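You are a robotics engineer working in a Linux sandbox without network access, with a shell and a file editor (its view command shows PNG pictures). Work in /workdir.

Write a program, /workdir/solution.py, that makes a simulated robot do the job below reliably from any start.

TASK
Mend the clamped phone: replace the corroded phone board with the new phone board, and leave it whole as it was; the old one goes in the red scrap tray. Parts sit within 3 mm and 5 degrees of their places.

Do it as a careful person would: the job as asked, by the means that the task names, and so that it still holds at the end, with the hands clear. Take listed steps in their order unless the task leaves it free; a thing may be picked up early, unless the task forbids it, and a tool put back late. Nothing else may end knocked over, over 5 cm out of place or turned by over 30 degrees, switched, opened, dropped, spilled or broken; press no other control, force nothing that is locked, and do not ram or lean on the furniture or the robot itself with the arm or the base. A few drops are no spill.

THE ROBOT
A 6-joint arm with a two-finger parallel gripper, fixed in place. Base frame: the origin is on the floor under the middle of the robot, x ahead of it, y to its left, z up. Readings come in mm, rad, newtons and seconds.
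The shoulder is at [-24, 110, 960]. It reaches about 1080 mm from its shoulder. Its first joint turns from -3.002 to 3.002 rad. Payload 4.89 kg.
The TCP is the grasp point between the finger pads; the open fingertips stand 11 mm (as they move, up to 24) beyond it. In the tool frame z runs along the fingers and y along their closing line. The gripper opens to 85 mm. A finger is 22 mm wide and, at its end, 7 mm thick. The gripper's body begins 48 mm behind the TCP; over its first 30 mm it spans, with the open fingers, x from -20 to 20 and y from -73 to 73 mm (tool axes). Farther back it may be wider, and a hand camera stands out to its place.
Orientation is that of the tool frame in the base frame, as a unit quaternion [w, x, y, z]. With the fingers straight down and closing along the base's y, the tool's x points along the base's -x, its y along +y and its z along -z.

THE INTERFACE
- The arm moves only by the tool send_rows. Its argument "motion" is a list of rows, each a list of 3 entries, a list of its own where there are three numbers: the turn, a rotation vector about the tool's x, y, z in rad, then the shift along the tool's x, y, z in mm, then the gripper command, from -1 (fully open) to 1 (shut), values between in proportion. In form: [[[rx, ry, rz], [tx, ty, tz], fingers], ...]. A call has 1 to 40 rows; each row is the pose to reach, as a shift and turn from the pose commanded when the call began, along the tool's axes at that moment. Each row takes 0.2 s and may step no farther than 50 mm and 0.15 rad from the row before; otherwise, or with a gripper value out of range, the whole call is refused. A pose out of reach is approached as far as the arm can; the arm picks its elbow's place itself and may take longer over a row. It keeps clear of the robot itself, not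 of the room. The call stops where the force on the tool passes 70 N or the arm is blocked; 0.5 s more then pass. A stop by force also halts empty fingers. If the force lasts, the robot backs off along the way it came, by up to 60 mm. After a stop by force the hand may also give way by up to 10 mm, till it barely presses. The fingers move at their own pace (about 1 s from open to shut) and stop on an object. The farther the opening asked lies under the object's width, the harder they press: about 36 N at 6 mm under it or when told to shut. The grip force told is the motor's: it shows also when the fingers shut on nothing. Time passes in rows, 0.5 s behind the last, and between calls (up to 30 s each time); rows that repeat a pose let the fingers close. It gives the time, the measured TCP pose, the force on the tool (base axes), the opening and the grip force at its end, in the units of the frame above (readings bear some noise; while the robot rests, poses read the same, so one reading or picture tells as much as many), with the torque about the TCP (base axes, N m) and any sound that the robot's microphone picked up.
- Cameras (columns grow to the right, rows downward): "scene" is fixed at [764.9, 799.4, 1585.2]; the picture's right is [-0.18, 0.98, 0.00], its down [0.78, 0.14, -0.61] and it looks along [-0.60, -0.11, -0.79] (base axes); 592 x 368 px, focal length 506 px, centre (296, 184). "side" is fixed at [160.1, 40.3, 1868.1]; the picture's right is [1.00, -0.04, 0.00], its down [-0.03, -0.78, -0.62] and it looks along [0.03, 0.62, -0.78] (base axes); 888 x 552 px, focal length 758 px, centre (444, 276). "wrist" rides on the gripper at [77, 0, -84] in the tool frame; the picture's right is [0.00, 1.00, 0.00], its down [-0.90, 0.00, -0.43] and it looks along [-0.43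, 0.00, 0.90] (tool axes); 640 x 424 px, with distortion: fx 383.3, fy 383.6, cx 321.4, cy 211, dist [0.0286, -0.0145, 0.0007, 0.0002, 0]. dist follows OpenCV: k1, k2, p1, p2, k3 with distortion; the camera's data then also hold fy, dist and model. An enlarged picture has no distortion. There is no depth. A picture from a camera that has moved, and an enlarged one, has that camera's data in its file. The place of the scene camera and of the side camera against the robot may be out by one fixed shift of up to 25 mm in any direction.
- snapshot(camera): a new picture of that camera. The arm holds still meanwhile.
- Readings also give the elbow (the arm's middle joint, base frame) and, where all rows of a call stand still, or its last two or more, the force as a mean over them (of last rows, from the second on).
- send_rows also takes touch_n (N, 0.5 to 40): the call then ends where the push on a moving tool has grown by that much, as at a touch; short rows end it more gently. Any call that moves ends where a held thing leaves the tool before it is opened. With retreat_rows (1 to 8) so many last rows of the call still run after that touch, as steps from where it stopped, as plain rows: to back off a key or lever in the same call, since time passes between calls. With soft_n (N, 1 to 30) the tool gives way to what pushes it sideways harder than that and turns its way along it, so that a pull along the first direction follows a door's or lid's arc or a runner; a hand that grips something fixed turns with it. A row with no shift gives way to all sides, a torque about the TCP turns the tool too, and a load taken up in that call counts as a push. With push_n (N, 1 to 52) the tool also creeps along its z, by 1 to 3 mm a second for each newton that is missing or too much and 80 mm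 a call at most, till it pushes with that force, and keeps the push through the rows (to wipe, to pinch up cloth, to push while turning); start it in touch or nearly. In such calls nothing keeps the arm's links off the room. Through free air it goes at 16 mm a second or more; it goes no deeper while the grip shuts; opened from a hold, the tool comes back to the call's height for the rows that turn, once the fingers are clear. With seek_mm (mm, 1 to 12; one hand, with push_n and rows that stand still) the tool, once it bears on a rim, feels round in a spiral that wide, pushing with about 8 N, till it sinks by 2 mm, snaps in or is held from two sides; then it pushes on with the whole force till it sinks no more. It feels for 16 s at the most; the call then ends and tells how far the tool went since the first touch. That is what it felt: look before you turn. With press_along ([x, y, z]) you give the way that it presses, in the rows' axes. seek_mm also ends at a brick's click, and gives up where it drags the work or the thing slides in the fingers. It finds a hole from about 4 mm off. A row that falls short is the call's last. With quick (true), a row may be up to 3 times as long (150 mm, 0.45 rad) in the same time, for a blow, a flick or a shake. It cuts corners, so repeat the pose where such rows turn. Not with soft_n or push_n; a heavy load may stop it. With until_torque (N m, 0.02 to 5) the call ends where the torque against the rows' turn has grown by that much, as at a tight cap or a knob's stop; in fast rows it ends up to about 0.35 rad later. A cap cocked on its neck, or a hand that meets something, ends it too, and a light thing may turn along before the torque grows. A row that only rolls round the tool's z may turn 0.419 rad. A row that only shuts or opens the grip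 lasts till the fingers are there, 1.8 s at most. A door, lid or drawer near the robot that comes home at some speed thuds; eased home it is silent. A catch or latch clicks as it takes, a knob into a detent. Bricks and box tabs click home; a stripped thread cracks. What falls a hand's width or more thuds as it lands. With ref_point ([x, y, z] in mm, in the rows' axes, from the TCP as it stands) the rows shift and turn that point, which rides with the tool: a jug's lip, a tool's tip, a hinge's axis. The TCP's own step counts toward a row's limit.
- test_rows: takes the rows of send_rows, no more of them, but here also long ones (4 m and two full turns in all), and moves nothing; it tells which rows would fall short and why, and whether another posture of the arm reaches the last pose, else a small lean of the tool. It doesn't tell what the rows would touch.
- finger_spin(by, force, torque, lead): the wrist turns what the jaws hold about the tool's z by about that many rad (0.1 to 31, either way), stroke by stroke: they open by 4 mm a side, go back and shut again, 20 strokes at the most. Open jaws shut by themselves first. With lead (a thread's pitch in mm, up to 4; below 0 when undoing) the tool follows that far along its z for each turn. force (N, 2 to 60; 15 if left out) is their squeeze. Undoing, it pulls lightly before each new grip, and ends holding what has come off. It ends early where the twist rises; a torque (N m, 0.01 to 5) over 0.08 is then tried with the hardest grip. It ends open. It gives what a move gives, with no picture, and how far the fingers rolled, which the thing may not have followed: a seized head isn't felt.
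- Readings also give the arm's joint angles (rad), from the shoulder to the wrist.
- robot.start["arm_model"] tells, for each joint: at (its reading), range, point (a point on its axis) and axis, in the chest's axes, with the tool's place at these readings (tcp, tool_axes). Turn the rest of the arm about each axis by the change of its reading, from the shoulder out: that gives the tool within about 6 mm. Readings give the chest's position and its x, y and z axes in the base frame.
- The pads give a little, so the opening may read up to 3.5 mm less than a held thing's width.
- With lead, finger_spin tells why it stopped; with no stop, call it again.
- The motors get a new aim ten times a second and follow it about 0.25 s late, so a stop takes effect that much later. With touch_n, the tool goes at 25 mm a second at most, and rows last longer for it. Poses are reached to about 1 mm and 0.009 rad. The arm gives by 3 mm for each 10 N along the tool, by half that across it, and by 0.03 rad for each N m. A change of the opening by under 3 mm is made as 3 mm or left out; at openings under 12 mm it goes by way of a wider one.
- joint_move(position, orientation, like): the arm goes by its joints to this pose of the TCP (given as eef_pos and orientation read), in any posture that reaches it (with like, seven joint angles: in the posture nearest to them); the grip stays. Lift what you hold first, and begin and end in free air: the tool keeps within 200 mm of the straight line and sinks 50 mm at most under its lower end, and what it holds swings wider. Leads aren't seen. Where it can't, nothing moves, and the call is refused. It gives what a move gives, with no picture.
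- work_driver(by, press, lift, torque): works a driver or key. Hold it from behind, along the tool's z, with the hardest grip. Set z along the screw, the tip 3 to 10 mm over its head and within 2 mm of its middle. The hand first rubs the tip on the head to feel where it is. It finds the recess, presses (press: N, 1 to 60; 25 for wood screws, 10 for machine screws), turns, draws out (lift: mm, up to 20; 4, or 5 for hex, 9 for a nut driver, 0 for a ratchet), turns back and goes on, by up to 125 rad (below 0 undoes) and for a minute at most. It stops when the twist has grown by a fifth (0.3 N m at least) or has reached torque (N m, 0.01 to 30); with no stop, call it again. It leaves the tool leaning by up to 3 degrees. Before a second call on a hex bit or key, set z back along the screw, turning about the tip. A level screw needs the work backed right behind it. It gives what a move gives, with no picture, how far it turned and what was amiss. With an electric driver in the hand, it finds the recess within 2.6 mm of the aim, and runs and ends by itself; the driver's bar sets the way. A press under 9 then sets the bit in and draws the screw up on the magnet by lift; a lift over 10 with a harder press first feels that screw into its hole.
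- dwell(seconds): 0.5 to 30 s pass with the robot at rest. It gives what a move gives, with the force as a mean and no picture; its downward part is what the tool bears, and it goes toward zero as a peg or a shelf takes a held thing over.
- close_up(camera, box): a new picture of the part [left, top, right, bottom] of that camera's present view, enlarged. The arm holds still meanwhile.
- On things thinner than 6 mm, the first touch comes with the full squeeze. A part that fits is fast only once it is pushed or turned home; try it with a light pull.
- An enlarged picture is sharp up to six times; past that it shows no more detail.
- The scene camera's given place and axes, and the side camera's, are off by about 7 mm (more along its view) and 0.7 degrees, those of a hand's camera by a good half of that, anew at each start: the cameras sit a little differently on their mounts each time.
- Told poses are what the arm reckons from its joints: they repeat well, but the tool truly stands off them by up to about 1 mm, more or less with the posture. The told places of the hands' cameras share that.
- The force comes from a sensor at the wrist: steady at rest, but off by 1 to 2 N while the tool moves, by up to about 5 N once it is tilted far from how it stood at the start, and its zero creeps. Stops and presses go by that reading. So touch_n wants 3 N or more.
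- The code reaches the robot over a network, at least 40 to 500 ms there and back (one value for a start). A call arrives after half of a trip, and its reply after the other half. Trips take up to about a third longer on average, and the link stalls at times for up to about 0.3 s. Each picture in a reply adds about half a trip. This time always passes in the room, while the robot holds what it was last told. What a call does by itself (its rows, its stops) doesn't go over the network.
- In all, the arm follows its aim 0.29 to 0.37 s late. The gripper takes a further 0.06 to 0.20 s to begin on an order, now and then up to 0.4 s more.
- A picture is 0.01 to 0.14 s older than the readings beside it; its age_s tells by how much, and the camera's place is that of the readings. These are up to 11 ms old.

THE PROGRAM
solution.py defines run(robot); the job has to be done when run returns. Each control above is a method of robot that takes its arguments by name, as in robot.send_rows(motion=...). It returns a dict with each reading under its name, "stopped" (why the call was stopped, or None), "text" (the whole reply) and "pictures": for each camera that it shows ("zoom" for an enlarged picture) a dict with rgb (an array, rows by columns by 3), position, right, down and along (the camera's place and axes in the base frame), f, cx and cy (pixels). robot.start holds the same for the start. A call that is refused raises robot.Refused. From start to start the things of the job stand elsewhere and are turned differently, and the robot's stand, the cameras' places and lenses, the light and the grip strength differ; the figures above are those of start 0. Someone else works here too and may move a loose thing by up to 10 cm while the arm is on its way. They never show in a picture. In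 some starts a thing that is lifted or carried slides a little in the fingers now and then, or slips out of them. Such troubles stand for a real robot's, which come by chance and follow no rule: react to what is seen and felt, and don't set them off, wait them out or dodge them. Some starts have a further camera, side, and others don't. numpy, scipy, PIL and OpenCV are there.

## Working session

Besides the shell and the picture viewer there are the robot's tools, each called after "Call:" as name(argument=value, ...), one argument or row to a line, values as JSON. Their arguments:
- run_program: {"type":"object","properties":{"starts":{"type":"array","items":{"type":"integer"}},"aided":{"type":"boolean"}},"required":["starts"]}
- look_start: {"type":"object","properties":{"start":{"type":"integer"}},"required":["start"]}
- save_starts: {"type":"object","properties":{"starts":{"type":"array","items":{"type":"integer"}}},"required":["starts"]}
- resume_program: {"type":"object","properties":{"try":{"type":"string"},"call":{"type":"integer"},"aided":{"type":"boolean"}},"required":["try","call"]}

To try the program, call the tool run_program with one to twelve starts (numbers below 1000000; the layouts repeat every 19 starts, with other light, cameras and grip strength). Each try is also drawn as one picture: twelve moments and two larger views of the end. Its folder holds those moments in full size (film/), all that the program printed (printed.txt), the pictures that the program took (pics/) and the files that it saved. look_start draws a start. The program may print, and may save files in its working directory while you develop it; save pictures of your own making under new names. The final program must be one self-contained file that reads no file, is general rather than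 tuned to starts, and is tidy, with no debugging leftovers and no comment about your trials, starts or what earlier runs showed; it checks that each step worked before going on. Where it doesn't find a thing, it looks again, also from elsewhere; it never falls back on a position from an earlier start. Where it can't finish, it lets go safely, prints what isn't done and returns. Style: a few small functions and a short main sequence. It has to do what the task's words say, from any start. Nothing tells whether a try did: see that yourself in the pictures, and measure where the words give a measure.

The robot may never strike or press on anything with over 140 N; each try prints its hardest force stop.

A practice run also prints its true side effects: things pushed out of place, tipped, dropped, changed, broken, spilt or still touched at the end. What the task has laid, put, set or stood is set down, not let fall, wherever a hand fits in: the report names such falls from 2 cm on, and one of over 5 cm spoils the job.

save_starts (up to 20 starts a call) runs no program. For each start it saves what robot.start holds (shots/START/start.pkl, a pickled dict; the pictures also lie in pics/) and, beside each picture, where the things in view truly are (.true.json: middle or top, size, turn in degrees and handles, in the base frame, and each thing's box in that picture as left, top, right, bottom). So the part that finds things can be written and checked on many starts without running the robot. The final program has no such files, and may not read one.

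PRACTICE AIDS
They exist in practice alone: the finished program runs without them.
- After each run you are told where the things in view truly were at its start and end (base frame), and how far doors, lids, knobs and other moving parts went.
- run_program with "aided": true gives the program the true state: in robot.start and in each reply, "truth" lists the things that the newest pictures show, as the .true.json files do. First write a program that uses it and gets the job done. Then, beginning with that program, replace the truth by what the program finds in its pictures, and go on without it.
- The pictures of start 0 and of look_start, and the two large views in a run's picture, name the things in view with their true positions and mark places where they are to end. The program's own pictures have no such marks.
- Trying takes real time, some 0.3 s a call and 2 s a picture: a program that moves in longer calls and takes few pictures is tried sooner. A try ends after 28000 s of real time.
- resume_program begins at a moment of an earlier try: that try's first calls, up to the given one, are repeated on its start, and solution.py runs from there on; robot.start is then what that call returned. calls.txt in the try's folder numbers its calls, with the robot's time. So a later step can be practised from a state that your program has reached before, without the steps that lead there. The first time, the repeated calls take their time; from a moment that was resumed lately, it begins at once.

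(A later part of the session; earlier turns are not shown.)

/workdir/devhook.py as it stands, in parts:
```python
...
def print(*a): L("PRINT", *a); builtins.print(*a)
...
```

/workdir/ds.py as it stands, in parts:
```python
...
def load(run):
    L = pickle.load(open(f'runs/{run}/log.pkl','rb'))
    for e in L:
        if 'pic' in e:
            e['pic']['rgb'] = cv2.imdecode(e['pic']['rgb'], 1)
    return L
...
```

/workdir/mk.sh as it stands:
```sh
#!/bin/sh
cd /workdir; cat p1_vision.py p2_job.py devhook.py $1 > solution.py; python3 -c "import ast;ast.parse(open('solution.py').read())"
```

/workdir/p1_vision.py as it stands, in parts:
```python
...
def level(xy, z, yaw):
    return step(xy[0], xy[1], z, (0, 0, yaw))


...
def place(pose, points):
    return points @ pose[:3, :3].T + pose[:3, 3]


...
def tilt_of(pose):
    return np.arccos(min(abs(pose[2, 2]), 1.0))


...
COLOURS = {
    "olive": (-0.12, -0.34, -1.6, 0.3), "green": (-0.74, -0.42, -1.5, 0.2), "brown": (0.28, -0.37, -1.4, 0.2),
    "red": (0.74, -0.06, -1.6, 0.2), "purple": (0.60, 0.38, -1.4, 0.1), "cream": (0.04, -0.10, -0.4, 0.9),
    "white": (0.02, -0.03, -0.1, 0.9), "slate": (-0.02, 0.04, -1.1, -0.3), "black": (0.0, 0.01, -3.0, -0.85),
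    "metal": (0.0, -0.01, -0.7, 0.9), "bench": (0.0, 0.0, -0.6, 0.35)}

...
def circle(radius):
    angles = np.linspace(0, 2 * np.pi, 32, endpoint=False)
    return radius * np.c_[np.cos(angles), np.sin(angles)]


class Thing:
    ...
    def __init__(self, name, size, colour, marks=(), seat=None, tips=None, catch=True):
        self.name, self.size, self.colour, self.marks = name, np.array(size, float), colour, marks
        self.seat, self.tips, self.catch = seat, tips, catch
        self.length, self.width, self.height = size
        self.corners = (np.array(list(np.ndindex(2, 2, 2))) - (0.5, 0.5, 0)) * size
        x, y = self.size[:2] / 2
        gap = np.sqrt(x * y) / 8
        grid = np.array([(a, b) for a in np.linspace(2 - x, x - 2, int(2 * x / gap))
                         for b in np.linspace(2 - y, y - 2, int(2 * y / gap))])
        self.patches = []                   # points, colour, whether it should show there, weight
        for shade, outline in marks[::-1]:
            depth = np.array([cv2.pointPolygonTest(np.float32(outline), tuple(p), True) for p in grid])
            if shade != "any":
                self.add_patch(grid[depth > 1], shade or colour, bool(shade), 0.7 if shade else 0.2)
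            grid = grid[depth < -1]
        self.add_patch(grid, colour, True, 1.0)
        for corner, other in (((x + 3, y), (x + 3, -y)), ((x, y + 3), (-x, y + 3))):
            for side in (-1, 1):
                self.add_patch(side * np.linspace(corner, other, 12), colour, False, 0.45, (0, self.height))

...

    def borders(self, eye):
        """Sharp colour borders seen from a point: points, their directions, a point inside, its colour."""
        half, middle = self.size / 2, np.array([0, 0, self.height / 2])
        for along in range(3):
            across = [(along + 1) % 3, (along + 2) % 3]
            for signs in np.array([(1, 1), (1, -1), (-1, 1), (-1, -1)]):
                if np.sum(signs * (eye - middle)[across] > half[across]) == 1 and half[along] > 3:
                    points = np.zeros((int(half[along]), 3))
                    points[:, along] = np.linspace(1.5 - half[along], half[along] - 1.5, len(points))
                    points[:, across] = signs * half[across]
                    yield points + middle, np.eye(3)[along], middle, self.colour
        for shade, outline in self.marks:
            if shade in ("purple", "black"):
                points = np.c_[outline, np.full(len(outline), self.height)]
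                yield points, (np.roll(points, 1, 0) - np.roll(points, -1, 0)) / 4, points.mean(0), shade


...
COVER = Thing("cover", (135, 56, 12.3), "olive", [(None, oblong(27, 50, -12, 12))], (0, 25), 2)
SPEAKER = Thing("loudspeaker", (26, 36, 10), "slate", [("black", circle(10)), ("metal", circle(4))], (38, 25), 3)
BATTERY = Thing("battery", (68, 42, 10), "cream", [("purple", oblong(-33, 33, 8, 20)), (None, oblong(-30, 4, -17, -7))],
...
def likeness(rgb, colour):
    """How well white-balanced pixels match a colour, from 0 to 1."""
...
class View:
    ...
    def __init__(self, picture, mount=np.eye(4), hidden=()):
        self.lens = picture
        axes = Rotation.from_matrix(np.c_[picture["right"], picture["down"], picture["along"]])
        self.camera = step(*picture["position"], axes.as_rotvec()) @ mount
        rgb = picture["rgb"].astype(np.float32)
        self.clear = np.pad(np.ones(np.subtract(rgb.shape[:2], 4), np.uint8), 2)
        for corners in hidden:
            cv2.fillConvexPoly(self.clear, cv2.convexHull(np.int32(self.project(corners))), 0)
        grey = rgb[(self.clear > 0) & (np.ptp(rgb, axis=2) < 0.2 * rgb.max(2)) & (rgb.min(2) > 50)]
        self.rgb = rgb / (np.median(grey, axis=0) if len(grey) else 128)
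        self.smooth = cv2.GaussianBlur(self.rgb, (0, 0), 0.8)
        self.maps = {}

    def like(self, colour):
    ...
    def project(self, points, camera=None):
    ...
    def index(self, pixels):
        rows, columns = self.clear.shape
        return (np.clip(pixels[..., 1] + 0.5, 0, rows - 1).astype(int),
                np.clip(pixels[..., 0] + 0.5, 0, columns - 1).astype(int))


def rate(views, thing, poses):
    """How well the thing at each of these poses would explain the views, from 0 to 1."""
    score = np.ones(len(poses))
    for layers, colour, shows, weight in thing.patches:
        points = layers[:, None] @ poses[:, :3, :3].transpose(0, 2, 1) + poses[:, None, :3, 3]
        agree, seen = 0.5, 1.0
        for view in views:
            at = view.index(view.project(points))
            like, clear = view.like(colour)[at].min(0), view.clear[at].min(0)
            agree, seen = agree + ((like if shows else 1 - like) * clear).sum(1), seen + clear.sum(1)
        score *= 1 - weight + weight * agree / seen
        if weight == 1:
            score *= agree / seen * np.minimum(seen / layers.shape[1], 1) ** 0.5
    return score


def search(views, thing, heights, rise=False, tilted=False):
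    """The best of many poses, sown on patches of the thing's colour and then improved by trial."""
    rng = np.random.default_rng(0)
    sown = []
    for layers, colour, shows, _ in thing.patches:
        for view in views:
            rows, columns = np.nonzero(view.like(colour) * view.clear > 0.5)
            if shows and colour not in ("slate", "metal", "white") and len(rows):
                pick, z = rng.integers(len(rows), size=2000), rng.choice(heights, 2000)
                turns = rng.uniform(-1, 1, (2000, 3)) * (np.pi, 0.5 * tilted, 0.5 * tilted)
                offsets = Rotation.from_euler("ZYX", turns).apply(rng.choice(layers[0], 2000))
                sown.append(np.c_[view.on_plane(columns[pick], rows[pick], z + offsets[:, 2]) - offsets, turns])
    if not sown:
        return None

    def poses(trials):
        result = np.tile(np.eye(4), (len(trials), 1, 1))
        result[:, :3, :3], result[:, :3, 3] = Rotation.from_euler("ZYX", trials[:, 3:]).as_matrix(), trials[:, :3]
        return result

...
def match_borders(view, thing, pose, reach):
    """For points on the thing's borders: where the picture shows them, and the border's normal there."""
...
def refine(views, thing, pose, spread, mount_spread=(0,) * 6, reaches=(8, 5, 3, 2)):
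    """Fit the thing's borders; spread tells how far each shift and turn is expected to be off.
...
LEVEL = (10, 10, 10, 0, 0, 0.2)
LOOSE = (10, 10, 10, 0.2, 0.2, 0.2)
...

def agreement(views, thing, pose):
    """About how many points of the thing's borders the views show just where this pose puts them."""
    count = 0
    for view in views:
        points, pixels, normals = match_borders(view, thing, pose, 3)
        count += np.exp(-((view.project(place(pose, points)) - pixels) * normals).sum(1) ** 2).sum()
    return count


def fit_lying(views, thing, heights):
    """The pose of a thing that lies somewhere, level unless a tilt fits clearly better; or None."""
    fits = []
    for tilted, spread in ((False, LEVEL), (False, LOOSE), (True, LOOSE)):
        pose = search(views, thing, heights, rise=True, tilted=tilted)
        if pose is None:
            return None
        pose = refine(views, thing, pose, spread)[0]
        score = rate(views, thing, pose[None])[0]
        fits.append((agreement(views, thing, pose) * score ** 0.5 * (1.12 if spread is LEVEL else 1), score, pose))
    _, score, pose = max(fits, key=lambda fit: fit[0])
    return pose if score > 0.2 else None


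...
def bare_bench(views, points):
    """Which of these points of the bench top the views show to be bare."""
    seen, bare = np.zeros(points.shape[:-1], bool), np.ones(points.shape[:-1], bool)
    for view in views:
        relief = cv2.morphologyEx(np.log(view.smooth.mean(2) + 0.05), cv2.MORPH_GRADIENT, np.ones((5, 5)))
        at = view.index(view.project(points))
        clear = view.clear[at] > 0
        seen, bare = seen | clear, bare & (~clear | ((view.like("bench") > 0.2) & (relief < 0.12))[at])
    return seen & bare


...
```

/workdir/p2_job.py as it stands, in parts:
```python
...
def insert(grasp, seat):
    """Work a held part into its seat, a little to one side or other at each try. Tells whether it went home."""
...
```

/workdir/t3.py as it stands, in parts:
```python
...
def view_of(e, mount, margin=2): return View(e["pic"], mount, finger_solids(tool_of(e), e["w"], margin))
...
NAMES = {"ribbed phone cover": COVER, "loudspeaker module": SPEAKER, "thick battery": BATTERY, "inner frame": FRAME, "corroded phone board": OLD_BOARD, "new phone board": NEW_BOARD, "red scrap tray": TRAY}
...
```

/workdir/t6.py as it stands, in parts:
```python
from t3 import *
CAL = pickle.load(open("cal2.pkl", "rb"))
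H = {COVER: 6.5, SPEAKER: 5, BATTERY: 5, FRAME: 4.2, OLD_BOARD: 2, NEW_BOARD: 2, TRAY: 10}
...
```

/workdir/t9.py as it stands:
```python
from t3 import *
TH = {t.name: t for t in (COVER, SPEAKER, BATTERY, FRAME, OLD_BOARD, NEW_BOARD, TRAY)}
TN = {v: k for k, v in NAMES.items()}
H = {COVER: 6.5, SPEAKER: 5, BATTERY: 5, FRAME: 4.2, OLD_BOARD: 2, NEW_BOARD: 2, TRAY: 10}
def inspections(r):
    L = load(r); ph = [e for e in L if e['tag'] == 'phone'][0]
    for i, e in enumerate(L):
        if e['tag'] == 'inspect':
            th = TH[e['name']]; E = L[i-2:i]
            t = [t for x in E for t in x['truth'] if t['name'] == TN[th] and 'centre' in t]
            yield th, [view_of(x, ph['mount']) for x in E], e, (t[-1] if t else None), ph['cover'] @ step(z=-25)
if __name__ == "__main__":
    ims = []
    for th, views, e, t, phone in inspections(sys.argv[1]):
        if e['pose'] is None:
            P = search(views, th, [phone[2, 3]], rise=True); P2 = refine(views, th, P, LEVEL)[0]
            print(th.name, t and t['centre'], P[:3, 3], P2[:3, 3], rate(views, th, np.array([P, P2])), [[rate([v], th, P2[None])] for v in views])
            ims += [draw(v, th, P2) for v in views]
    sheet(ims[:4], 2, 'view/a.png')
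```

View /workdir/view/a.png

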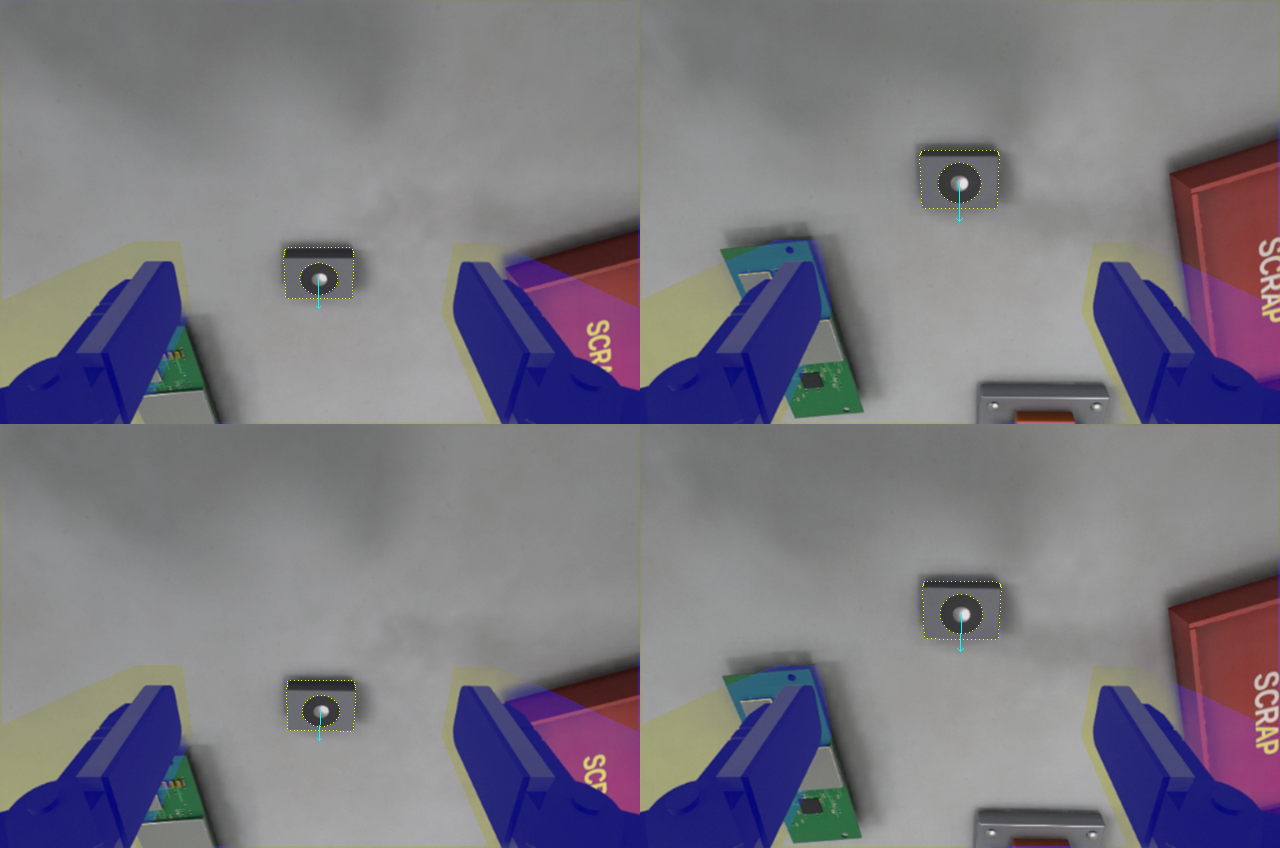

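```bash
cd /workdir; cat > t10.py <<'E'
from t9 import *
import os
def truepose(th, t, views, phone):
    P = level(t['centre'], t['centre'][2] - H[th], np.radians(t['yaw']))
    return refine(views, th, P, LEVEL, reaches=(8, 5, 3, 2))[0]
def stats(v, th, P, out):
    for layers, colour, shows, w in th.patches:
        if shows:
            at = v.index(v.project(place(P, layers[0]))); px = v.smooth[at][v.clear[at] > 0]
            if len(px) < 3: continue
            log = np.log(px + 0.05); f = np.c_[log[:, 0] - log[:, 1], log[:, 2] - log[:, 1], log.mean(1)]
            out.setdefault((th.name, colour), []).append([*np.median(f, 0), np.mean(likeness(px, colour))])
if __name__ == "__main__":
    out = {}
    for r in sorted(os.listdir('runs')):
        if r[:3] < '020' or not os.path.exists(f'runs/{r}/log.pkl'): continue
        for th, views, e, t, phone in inspections(r):
            if t is None or t['tilt'] > 1: continue
            P = truepose(th, t, views, phone)
            for v in views: stats(v, th, P, out)
    CAL = pickle.load(open("cal2.pkl", "rb"))
    for r in RUNS:
        for e in load(r):
            kind, _, name = e["tag"].partition(" ")
            if kind in ("pre", "put", "seated"):
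                th = NAMES[name]; t = [t for t in e["truth"] if t["name"] == name and "centre" in t]
                if t and t[0]['tilt'] < 2:
                    v = view_of(e, CAL[r][0]); stats(v, th, truepose(th, t[0], [v], None), out)
    for k, a in sorted(out.items()):
        a = np.array(a); print(k, len(a), COLOURS[k[1]]); print("   ", *[np.percentile(a[:, i], [0, 3, 50, 97, 100]) for i in range(4)])
E
time python3 t10.py
```

```text
('battery', 'cream') 226 (0.04, -0.1, -0.4, 0.9)
    [0.03 0.04 0.05 0.06 0.06] [-0.11 -0.11 -0.09 -0.08 -0.08] [0.13 0.19 0.3  0.4  0.42] [0.86 0.88 0.94 0.98 0.99]
('battery', 'purple') 226 (0.6, 0.38, -1.4, 0.1)
    [0.23 0.27 0.38 0.51 0.57] [0.09 0.11 0.18 0.28 0.33] [-0.7  -0.64 -0.41 -0.2  -0.12] [0.41 0.44 0.5  0.58 0.62]
('corroded board', 'brown') 96 (0.28, -0.37, -1.4, 0.2)
    [0.26 0.28 0.31 0.32 0.33] [-0.44 -0.43 -0.38 -0.28 -0.25] [-0.81 -0.76 -0.68 -0.56 -0.55] [0.54 0.67 0.82 0.86 0.88]
('cover', 'olive') 225 (-0.12, -0.34, -1.6, 0.3)
    [-0.13 -0.13 -0.12 -0.11 -0.1 ] [-0.4  -0.39 -0.37 -0.34 -0.33] [-0.73 -0.64 -0.57 -0.48 -0.37] [0.85 0.88 0.93 0.96 0.96]
('inner frame', 'black') 204 (0.0, 0.01, -3.0, -0.85)
    [-0.02 -0.01  0.01  0.02  0.02] [0.01 0.01 0.02 0.04 0.04] [-1.26 -1.23 -1.13 -1.02 -0.92] [0.74 0.77 0.87 0.94 0.97]
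('inner frame', 'white') 204 (0.02, -0.03, -0.1, 0.9)
    [0.01 0.01 0.02 0.03 0.03] [-0.04 -0.03 -0.02 -0.01 -0.01] [0.11 0.14 0.27 0.35 0.39] [0.63 0.65 0.72 0.77 0.8 ]
('loudspeaker', 'black') 239 (0.0, 0.01, -3.0, -0.85)
    [-0.02 -0.01  0.01  0.02  0.02] [-0.01 -0.    0.02  0.04  0.05] [-1.42 -1.36 -1.08 -0.75 -0.54] [0.08 0.56 0.88 0.96 0.97]
('loudspeaker', 'metal') 239 (0.0, -0.01, -0.7, 0.9)
    [-0.01 -0.01  0.01  0.02  0.03] [-0.05 -0.03 -0.01  0.02  0.05] [-0.35 -0.33 -0.17  0.2   0.33] [0.31 0.5  0.75 0.86 0.98]
('loudspeaker', 'slate') 240 (-0.02, 0.04, -1.1, -0.3)
    [-0.03 -0.02 -0.01 -0.01 -0.  ] [0.01 0.03 0.04 0.05 0.06] [-0.67 -0.61 -0.33 -0.18 -0.12] [0.41 0.63 0.93 0.98 0.99]
('new board', 'green') 122 (-0.74, -0.42, -1.5, 0.2)
    [-0.82 -0.81 -0.73 -0.68 -0.65] [-0.46 -0.46 -0.43 -0.41 -0.39] [-0.81 -0.79 -0.74 -0.63 -0.59] [0.8  0.82 0.85 0.89 0.9 ]
('scrap tray', 'red') 118 (0.74, -0.06, -1.6, 0.2)
    [0.66 0.69 0.77 0.84 0.85] [-0.08 -0.08 -0.06 -0.03 -0.03] [-0.7  -0.68 -0.56 -0.46 -0.45] [0.66 0.69 0.81 0.88 0.89]
real	2m3.974s
user	2m3.323s
sys	0m0.453s
```

```bash
cd /workdir; python3 - <<'E'
s=open('p1_vision.py').read()
s=s.replace('''"slate": (-0.02, 0.04, -1.1, -0.3), "black": (0.0, 0.01, -3.0, -0.85),
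    "metal": (0.0, -0.01, -0.7, 0.9),''','''"slate": (-0.01, 0.045, -1.1, -0.25), "black": (0.0, 0.02, -3.0, -0.85),
    "dark": (0.0, 0.02, -3.0, -0.65), "metal": (0.0, -0.01, -0.55, 0.9),''')
s=s.replace('[("black", circle(10))','[("dark", circle(10))').replace('if shade in ("purple", "black"):','if shade in ("purple", "dark"):')
s=s.replace('"purple": (0.60, 0.38, -1.4, 0.1)','"purple": (0.55, 0.32, -1.4, 0.1)')
a=s.index('def agreement'); b=s.index('def fit_lying')
s=s[:a]+'''def agreement(views, thing, pose):
    """The share of the thing's borders that the views show just where this pose puts them."""
    shown, expected = 0, 1
    for view in views:
        points, pixels, normals = match_borders(view, thing, pose, 3)
        shown += np.exp(-((view.project(place(pose, points)) - pixels) * normals).sum(1) ** 2).sum()
        expected += sum(len(border[0]) for border in thing.borders(place(np.linalg.inv(pose), view.camera[:3, 3])))
    return shown / expected


'''+s[b:]
open('p1_vision.py','w').write(s)
E
cat > t11.py <<'E'
from t9 import *
import os, multiprocessing as mp
cv2.setNumThreads(1)
def fits(views, thing, heights):
    out = []
    p = search(views, thing, heights, rise=True)
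    if p is None: return None
    for pose, spread in ((p, LEVEL), (p, LOOSE), (search(views, thing, heights, rise=True, tilted=True), LOOSE)):
        pose = refine(views, thing, pose, spread)[0]
        out.append((rate(views, thing, pose[None])[0], agreement(views, thing, pose), pose))
    return out
def job(r):
    res = []; rng = np.random.default_rng(1); k = 0
    for th, views, e, t, phone in inspections(r):
        heights = np.r_[phone[2, 3] + np.arange(0, 40, 4), [e['guess'][2, 3]] * 5]; k += 1
        res.append((r, k, th.name, t, fits(views, th, heights), phone))
    return res
if __name__ == "__main__":
    runs = [r for r in sorted(os.listdir('runs')) if r[:3] in sys.argv[1:] and r != '020_start0']
    with mp.Pool(2) as p: R = sum(p.map(job, runs), [])
    pickle.dump(R, open('fits.pkl', 'wb'))
E
cat > t12.py <<'E'
from t9 import *
R = pickle.load(open('fits.pkl', 'rb')); rows = {}
for r, k, name, t, F, phone in R:
    if t is None or F is None: print(r, k, name, 'no truth/none', F and [(round(a, 2), round(b, 2)) for a, b, _ in F]); continue
    th = TH[name]; c = np.array(t['centre']) - (0, 0, H[th])
    err = [np.linalg.norm(P[:3, 3] - c) for _, _, P in F]; tl = [np.degrees(tilt_of(P)) for *_, P in F]
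    key = (name, 'phone' if np.linalg.norm(c[:2] - phone[:2, 3]) < 45 else 'bench')
    if t['tilt'] > 1 or err[0] > 4 or max(F[1][1], F[2][1]) > 1.08 * F[0][1]: print(r, k, name, 'tilt', t['tilt'], [f"r{a:.2f} a{b:.2f} e{e:.1f} t{x:.1f}" for (a, b, _), e, x in zip(F, err, tl)])
    else: rows.setdefault(key, []).append([F[0][0], F[0][1], F[1][1] / F[0][1], tl[1], F[0][2][2, 3] - phone[2, 3]])
for k, a in sorted(rows.items()):
    a = np.array(a); print(k, len(a), *[np.percentile(a[:, i], [0, 50, 100]) for i in range(5)])
E
export OMP_NUM_THREADS=1 OPENBLAS_NUM_THREADS=1; time python3 t11.py 020 022; python3 t12.py
```

```text
020_start18 16 corroded board tilt 5 ['r0.57 a0.47 e4.9 t0.0', 'r0.61 a0.74 e1.7 t4.7', 'r0.61 a0.74 e1.7 t4.7']
022_start10 4 cover tilt 0 ['r0.61 a0.79 e1.2 t0.0', 'r0.61 a0.86 e1.2 t0.7', 'r0.61 a0.86 e1.2 t0.7']
022_start10 27 cover tilt 0 ['r0.60 a0.83 e1.3 t0.0', 'r0.60 a0.91 e1.3 t0.8', 'r0.60 a0.91 e1.3 t0.8']
022_start3 26 cover tilt 0 ['r0.65 a0.78 e0.9 t0.0', 'r0.65 a0.85 e0.6 t0.7', 'r0.65 a0.85 e0.6 t0.7']
022_start4 27 cover tilt 0 ['r0.65 a0.79 e0.5 t0.0', 'r0.65 a0.86 e0.4 t0.7', 'r0.65 a0.86 e0.4 t0.7']
022_start6 28 cover tilt 0 ['r0.59 a0.81 e1.2 t0.0', 'r0.59 a0.88 e0.9 t0.7', 'r0.59 a0.87 e0.9 t0.7']
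022_start9 14 loudspeaker tilt 0 ['r0.14 a0.40 e9.6 t0.0', 'r0.16 a0.43 e11.0 t6.0', 'r0.06 a0.04 e561.2 t36.2']
022_start9 15 loudspeaker tilt 0 ['r0.14 a0.47 e13.9 t0.0', 'r0.15 a0.51 e18.4 t6.6', 'r0.15 a0.32 e17.5 t23.4']
('battery', 'bench') 17 [0.34 0.36 0.38] [0.58 0.66 0.7 ] [1.   1.01 1.05] [0.07 0.69 1.66] [-1.01 -0.77 -0.46]
('battery', 'phone') 26 [0.47 0.52 0.55] [0.52 0.61 0.66] [0.89 0.99 1.04] [0.73 2.01 4.13] [23.87 24.45 24.82]
('corroded board', 'bench') 8 [0.48 0.55 0.64] [0.62 0.65 0.74] [0.99 1.01 1.03] [0.18 0.33 0.71] [4.32 4.5  5.04]
('corroded board', 'phone') 9 [0.61 0.64 0.66] [0.76 0.8  0.86] [1.   1.01 1.02] [0.07 0.3  0.43] [18.12 18.38 18.76]
('cover', 'bench') 12 [0.6  0.64 0.71] [0.77 0.82 0.87] [0.98 1.02 1.07] [0.09 0.39 0.76] [-0.19  0.16  0.54]
('cover', 'phone') 28 [0.59 0.64 0.68] [0.54 0.73 0.86] [0.99 1.01 1.08] [0.05 0.32 1.15] [24.25 24.97 25.19]
('inner frame', 'bench') 18 [0.53 0.62 0.68] [0.73 0.9  0.91] [1.   1.   1.02] [0.05 0.31 0.74] [-0.19  0.09  0.51]
('inner frame', 'phone') 24 [0.54 0.59 0.69] [0.62 0.81 0.86] [0.95 1.   1.03] [0.08 0.48 1.99] [19.7  20.07 20.63]
('loudspeaker', 'bench') 25 [0.17 0.29 0.41] [0.72 0.81 0.86] [0.99 1.01 1.03] [0.52 1.13 1.93] [-1.18 -0.59  0.17]
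('loudspeaker', 'phone') 26 [0.29 0.57 0.66] [0.65 0.73 0.81] [1.   1.03 1.05] [0.74 1.12 1.54] [23.46 24.46 25.17]
('new board', 'bench') 16 [0.63 0.68 0.71] [0.7  0.74 0.76] [0.99 1.   1.02] [0.03 0.19 0.43] [10.86 11.12 11.28]
('new board', 'phone') 8 [0.61 0.65 0.67] [0.74 0.77 0.77] [1.   1.01 1.03] [0.23 0.3  0.61] [18.07 18.4  18.83]
('scrap tray', 'bench') 22 [0.57 0.66 0.73] [0.72 0.86 0.97] [0.87 1.01 1.03] [0.02 0.2  1.01] [-0.11  0.2   0.48]
real	3m22.384s
user	6m23.382s
sys	0m5.984s
```

```bash
cd /workdir; cp p1_vision.py p1_old.py; python3 - <<'E'
s=open('p1_vision.py').read()
a=s.index("        self.patches = []  "); b=s.index("    def borders")
s=s[:a]+'''        self.patches = []                   # points of the top, their colour, whether it shows there, weight
        for shade, outline in marks[::-1]:
            depth = np.array([cv2.pointPolygonTest(np.float32(outline), tuple(p), True) for p in grid])
            if shade != "any":
                self.add_patch(grid[depth > 1], shade or colour, bool(shade), 0.7 if shade else 0.2)
            grid = grid[depth < -1]
        self.add_patch(grid, colour, True, 1.0)
        along = np.linspace(-0.85, 0.85, 10)
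        rims = np.array([[(a * side, side) for a in along] for side in (-1, 1)])
        rims = np.r_[rims, rims[..., ::-1]]
        self.rims = np.array([np.dstack([rims * (self.size[:2] / 2 + out), np.full(rims.shape[:2], z)])
                              for out, z in ((-2.5, self.height), (3, self.height), (3, 0))])

    def add_patch(self, points, colour, shows, weight):
        points = points[np.random.default_rng(0).permutation(len(points))[:70]]
        self.patches.insert(0, (np.c_[points, np.full(len(points), self.height)], colour, shows, weight))

'''+s[b:]
a=s.index("def rate("); b=s.index("def search(")
s=s[:a]+'''def rate(views, thing, poses):
    """How well the thing at each of these poses would explain the views, from 0 to 1."""

    def pixels(view, points):
        return view.index(view.project(points @ poses[:, :3, :3].transpose(0, 2, 1) + poses[:, None, :3, 3]))

    score = np.ones(len(poses))
    for points, colour, shows, weight in thing.patches:
        agree, seen = 0.5, 1.0
        for view in views:
            at = pixels(view, points)
            like, clear = view.like(colour)[at], view.clear[at]
            agree, seen = agree + ((like if shows else 1 - like) * clear).sum(1), seen + clear.sum(1)
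        score *= 1 - weight + weight * agree / seen
        if weight == 1:
            score *= agree / seen * np.minimum(seen / len(points), 1) ** 0.5
    agree, seen = 0.5, 1.0
    for view in views:
        at = pixels(view, thing.rims.reshape(-1, 3))
        shade, clear = view.log[at].reshape(len(poses), 3, 4, -1, 3), view.clear[at].reshape(len(poses), 3, 4, -1).min(1)
        contrast = np.minimum(abs(shade[:, 1:] - shade[:, :1]).max((1, 4)) / 0.3, 1)
        agree, seen = agree + (contrast * clear).sum(2), seen + clear.sum(2)
    return score * (0.55 + 0.45 * agree / seen).prod(1)


'''+s[b:]
s=s.replace('''    for layers, colour, shows, _ in thing.patches:
        for view in views:''','''    for points, colour, shows, _ in thing.patches:
        for view in views:''').replace("rng.choice(layers[0], 2000)","rng.choice(points, 2000)")
s=s.replace('''        self.maps = {}
''','''        self.log, self.maps = np.log(self.smooth + 0.05), {}
''').replace("np.log(view.smooth.mean(2) + 0.05)","view.log.mean(2)")
open('p1_vision.py','w').write(s)
E
export OMP_NUM_THREADS=1 OPENBLAS_NUM_THREADS=1; time python3 t11.py 020 022; python3 t12.py
```

```text
020_start18 14 scrap tray tilt 0 ['r0.68 a0.75 e30.5 t0.0', 'r0.68 a0.77 e30.2 t0.3', 'r0.64 a0.47 e15.4 t2.6']
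020_start18 16 corroded board tilt 5 ['r0.55 a0.47 e4.8 t0.0', 'r0.58 a0.74 e1.7 t4.7', 'r0.58 a0.74 e1.7 t4.7']
020_start18 18 scrap tray tilt 0 ['r0.57 a0.59 e14.0 t0.0', 'r0.61 a0.45 e15.5 t2.7', 'r0.61 a0.45 e15.6 t2.7']
020_start18 19 scrap tray tilt 0 ['r0.66 a0.45 e27.2 t0.0', 'r0.65 a0.50 e25.8 t3.6', 'r0.62 a0.49 e24.9 t4.3']
020_start18 20 scrap tray tilt 0 ['r0.62 a0.55 e22.2 t0.0', 'r0.66 a0.50 e20.0 t2.2', 'r0.67 a0.52 e19.0 t2.1']
020_start18 21 scrap tray tilt 0 ['r0.56 a0.65 e14.1 t0.0', 'r0.66 a0.49 e16.1 t2.9', 'r0.66 a0.49 e16.1 t2.9']
020_start18 23 scrap tray tilt 0 ['r0.56 a0.51 e24.1 t0.0', 'r0.59 a0.51 e24.6 t2.7', 'r0.50 a0.54 e17.8 t0.7']
020_start18 24 scrap tray tilt 0 ['r0.69 a0.49 e20.4 t0.0', 'r0.64 a0.42 e16.1 t3.0', 'r0.62 a0.51 e15.8 t2.6']
022_start10 2 cover tilt 0 ['r0.64 a0.66 e1.0 t0.0', 'r0.64 a0.71 e1.1 t0.8', 'r0.64 a0.71 e1.1 t0.8']
022_start10 4 cover tilt 0 ['r0.62 a0.79 e1.2 t0.0', 'r0.61 a0.86 e1.2 t0.7', 'r0.61 a0.86 e1.2 t0.7']
022_start10 27 cover tilt 0 ['r0.60 a0.83 e1.3 t0.0', 'r0.60 a0.91 e1.3 t0.8', 'r0.58 a0.91 e1.3 t0.8']
022_start11 14 scrap tray tilt 0 ['r0.71 a0.53 e18.8 t0.0', 'r0.69 a0.55 e15.3 t2.5', 'r0.65 a0.53 e16.4 t4.7']
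022_start11 17 scrap tray tilt 0 ['r0.72 a0.49 e18.5 t0.0', 'r0.68 a0.52 e15.0 t2.4', 'r0.68 a0.53 e15.0 t2.4']
022_start12 14 scrap tray tilt 0 ['r0.55 a0.63 e15.8 t0.0', 'r0.57 a0.65 e15.7 t0.7', 'r0.57 a0.65 e15.7 t0.7']
022_start3 14 scrap tray tilt 0 ['r0.67 a0.59 e30.1 t0.0', 'r0.68 a0.58 e30.1 t0.4', 'r0.71 a0.49 e18.2 t4.2']
022_start3 17 scrap tray tilt 0 ['r0.66 a0.56 e29.8 t0.0', 'r0.67 a0.59 e29.9 t0.7', 'r0.68 a0.58 e16.6 t4.1']
022_start4 14 scrap tray tilt 0 ['r0.69 a0.49 e18.7 t0.0', 'r0.67 a0.49 e14.9 t2.7', 'r0.58 a0.43 e27.1 t4.2']
022_start4 17 scrap tray tilt 0 ['r0.70 a0.51 e18.7 t0.0', 'r0.68 a0.48 e14.8 t2.7', 'r0.68 a0.48 e14.8 t2.7']
022_start4 27 cover tilt 0 ['r0.65 a0.77 e0.5 t0.0', 'r0.65 a0.86 e0.4 t0.7', 'r0.65 a0.86 e0.4 t0.7']
022_start5 14 scrap tray tilt 0 ['r0.68 a0.51 e18.8 t0.0', 'r0.65 a0.56 e15.3 t2.5', 'r0.64 a0.53 e16.8 t5.8']
022_start5 17 scrap tray tilt 0 ['r0.55 a0.62 e14.1 t0.0', 'r0.65 a0.57 e15.1 t2.4', 'r0.65 a0.57 e15.1 t2.4']
022_start6 14 scrap tray tilt 0 ['r0.60 a0.43 e20.9 t0.0', 'r0.62 a0.44 e22.1 t1.6', 'r0.52 a0.47 e11.0 t14.3']
022_start6 17 scrap tray tilt 0 ['r0.59 a0.42 e21.1 t0.0', 'r0.61 a0.48 e20.8 t3.5', 'r0.55 a0.62 e14.2 t0.3']
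022_start6 28 cover tilt 0 ['r0.58 a0.81 e1.2 t0.0', 'r0.57 a0.87 e0.9 t0.7', 'r0.57 a0.88 e0.9 t0.7']
022_start9 14 loudspeaker tilt 0 ['r0.20 a0.14 e542.5 t0.0', 'r0.21 a0.08 e543.7 t2.2', 'r0.23 a0.07 e546.3 t36.6']
022_start9 15 loudspeaker tilt 0 ['r0.10 a0.25 e41.8 t0.0', 'r0.15 a0.35 e40.6 t19.6', 'r0.17 a0.26 e27.2 t18.7']
('battery', 'bench') 17 [0.43 0.47 0.51] [0.58 0.67 0.7 ] [1.   1.01 1.05] [0.07 0.68 1.65] [-1.02 -0.78 -0.46]
('battery', 'phone') 26 [0.47 0.52 0.54] [0.52 0.61 0.66] [0.89 1.01 1.04] [0.5  2.04 3.8 ] [23.86 24.45 24.82]
('corroded board', 'bench') 8 [0.4  0.5  0.59] [0.62 0.65 0.74] [0.99 1.01 1.02] [0.2  0.34 0.71] [4.32 4.5  5.03]
('corroded board', 'phone') 9 [0.58 0.6  0.62] [0.76 0.8  0.86] [1.   1.   1.02] [0.11 0.3  0.44] [18.12 18.38 18.76]
('cover', 'bench') 13 [0.59 0.64 0.7 ] [0.77 0.82 0.87] [0.98 1.02 1.08] [0.09 0.39 0.75] [-0.18  0.19  0.55]
('cover', 'phone') 27 [0.63 0.68 0.72] [0.54 0.73 0.86] [0.99 1.01 1.07] [0.05 0.34 1.16] [24.24 24.98 25.18]
('inner frame', 'bench') 18 [0.53 0.61 0.68] [0.73 0.9  0.91] [1.   1.   1.02] [0.04 0.31 0.74] [-0.2   0.09  0.51]
('inner frame', 'phone') 24 [0.54 0.59 0.71] [0.62 0.81 0.86] [0.96 1.   1.02] [0.05 0.46 1.99] [19.71 20.08 20.6 ]
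('loudspeaker', 'bench') 25 [0.29 0.37 0.54] [0.71 0.82 0.86] [1.   1.01 1.04] [0.51 1.13 1.97] [-1.19 -0.61  0.14]
('loudspeaker', 'phone') 26 [0.59 0.64 0.74] [0.65 0.73 0.81] [1.   1.03 1.05] [0.74 1.13 1.54] [23.47 24.46 25.17]
('new board', 'bench') 16 [0.59 0.63 0.65] [0.7  0.74 0.76] [0.99 1.   1.02] [0.03 0.21 0.35] [10.86 11.12 11.28]
('new board', 'phone') 8 [0.62 0.67 0.68] [0.74 0.77 0.77] [1.   1.01 1.03] [0.22 0.3  0.57] [18.07 18.4  18.83]
('scrap tray', 'bench') 4 [0.6  0.63 0.66] [0.73 0.85 0.86] [1.01 1.03 1.03] [0.2  0.24 0.45] [-0.11  0.2   0.32]
real	5m27.842s
user	10m20.479s
sys	0m15.843s
```

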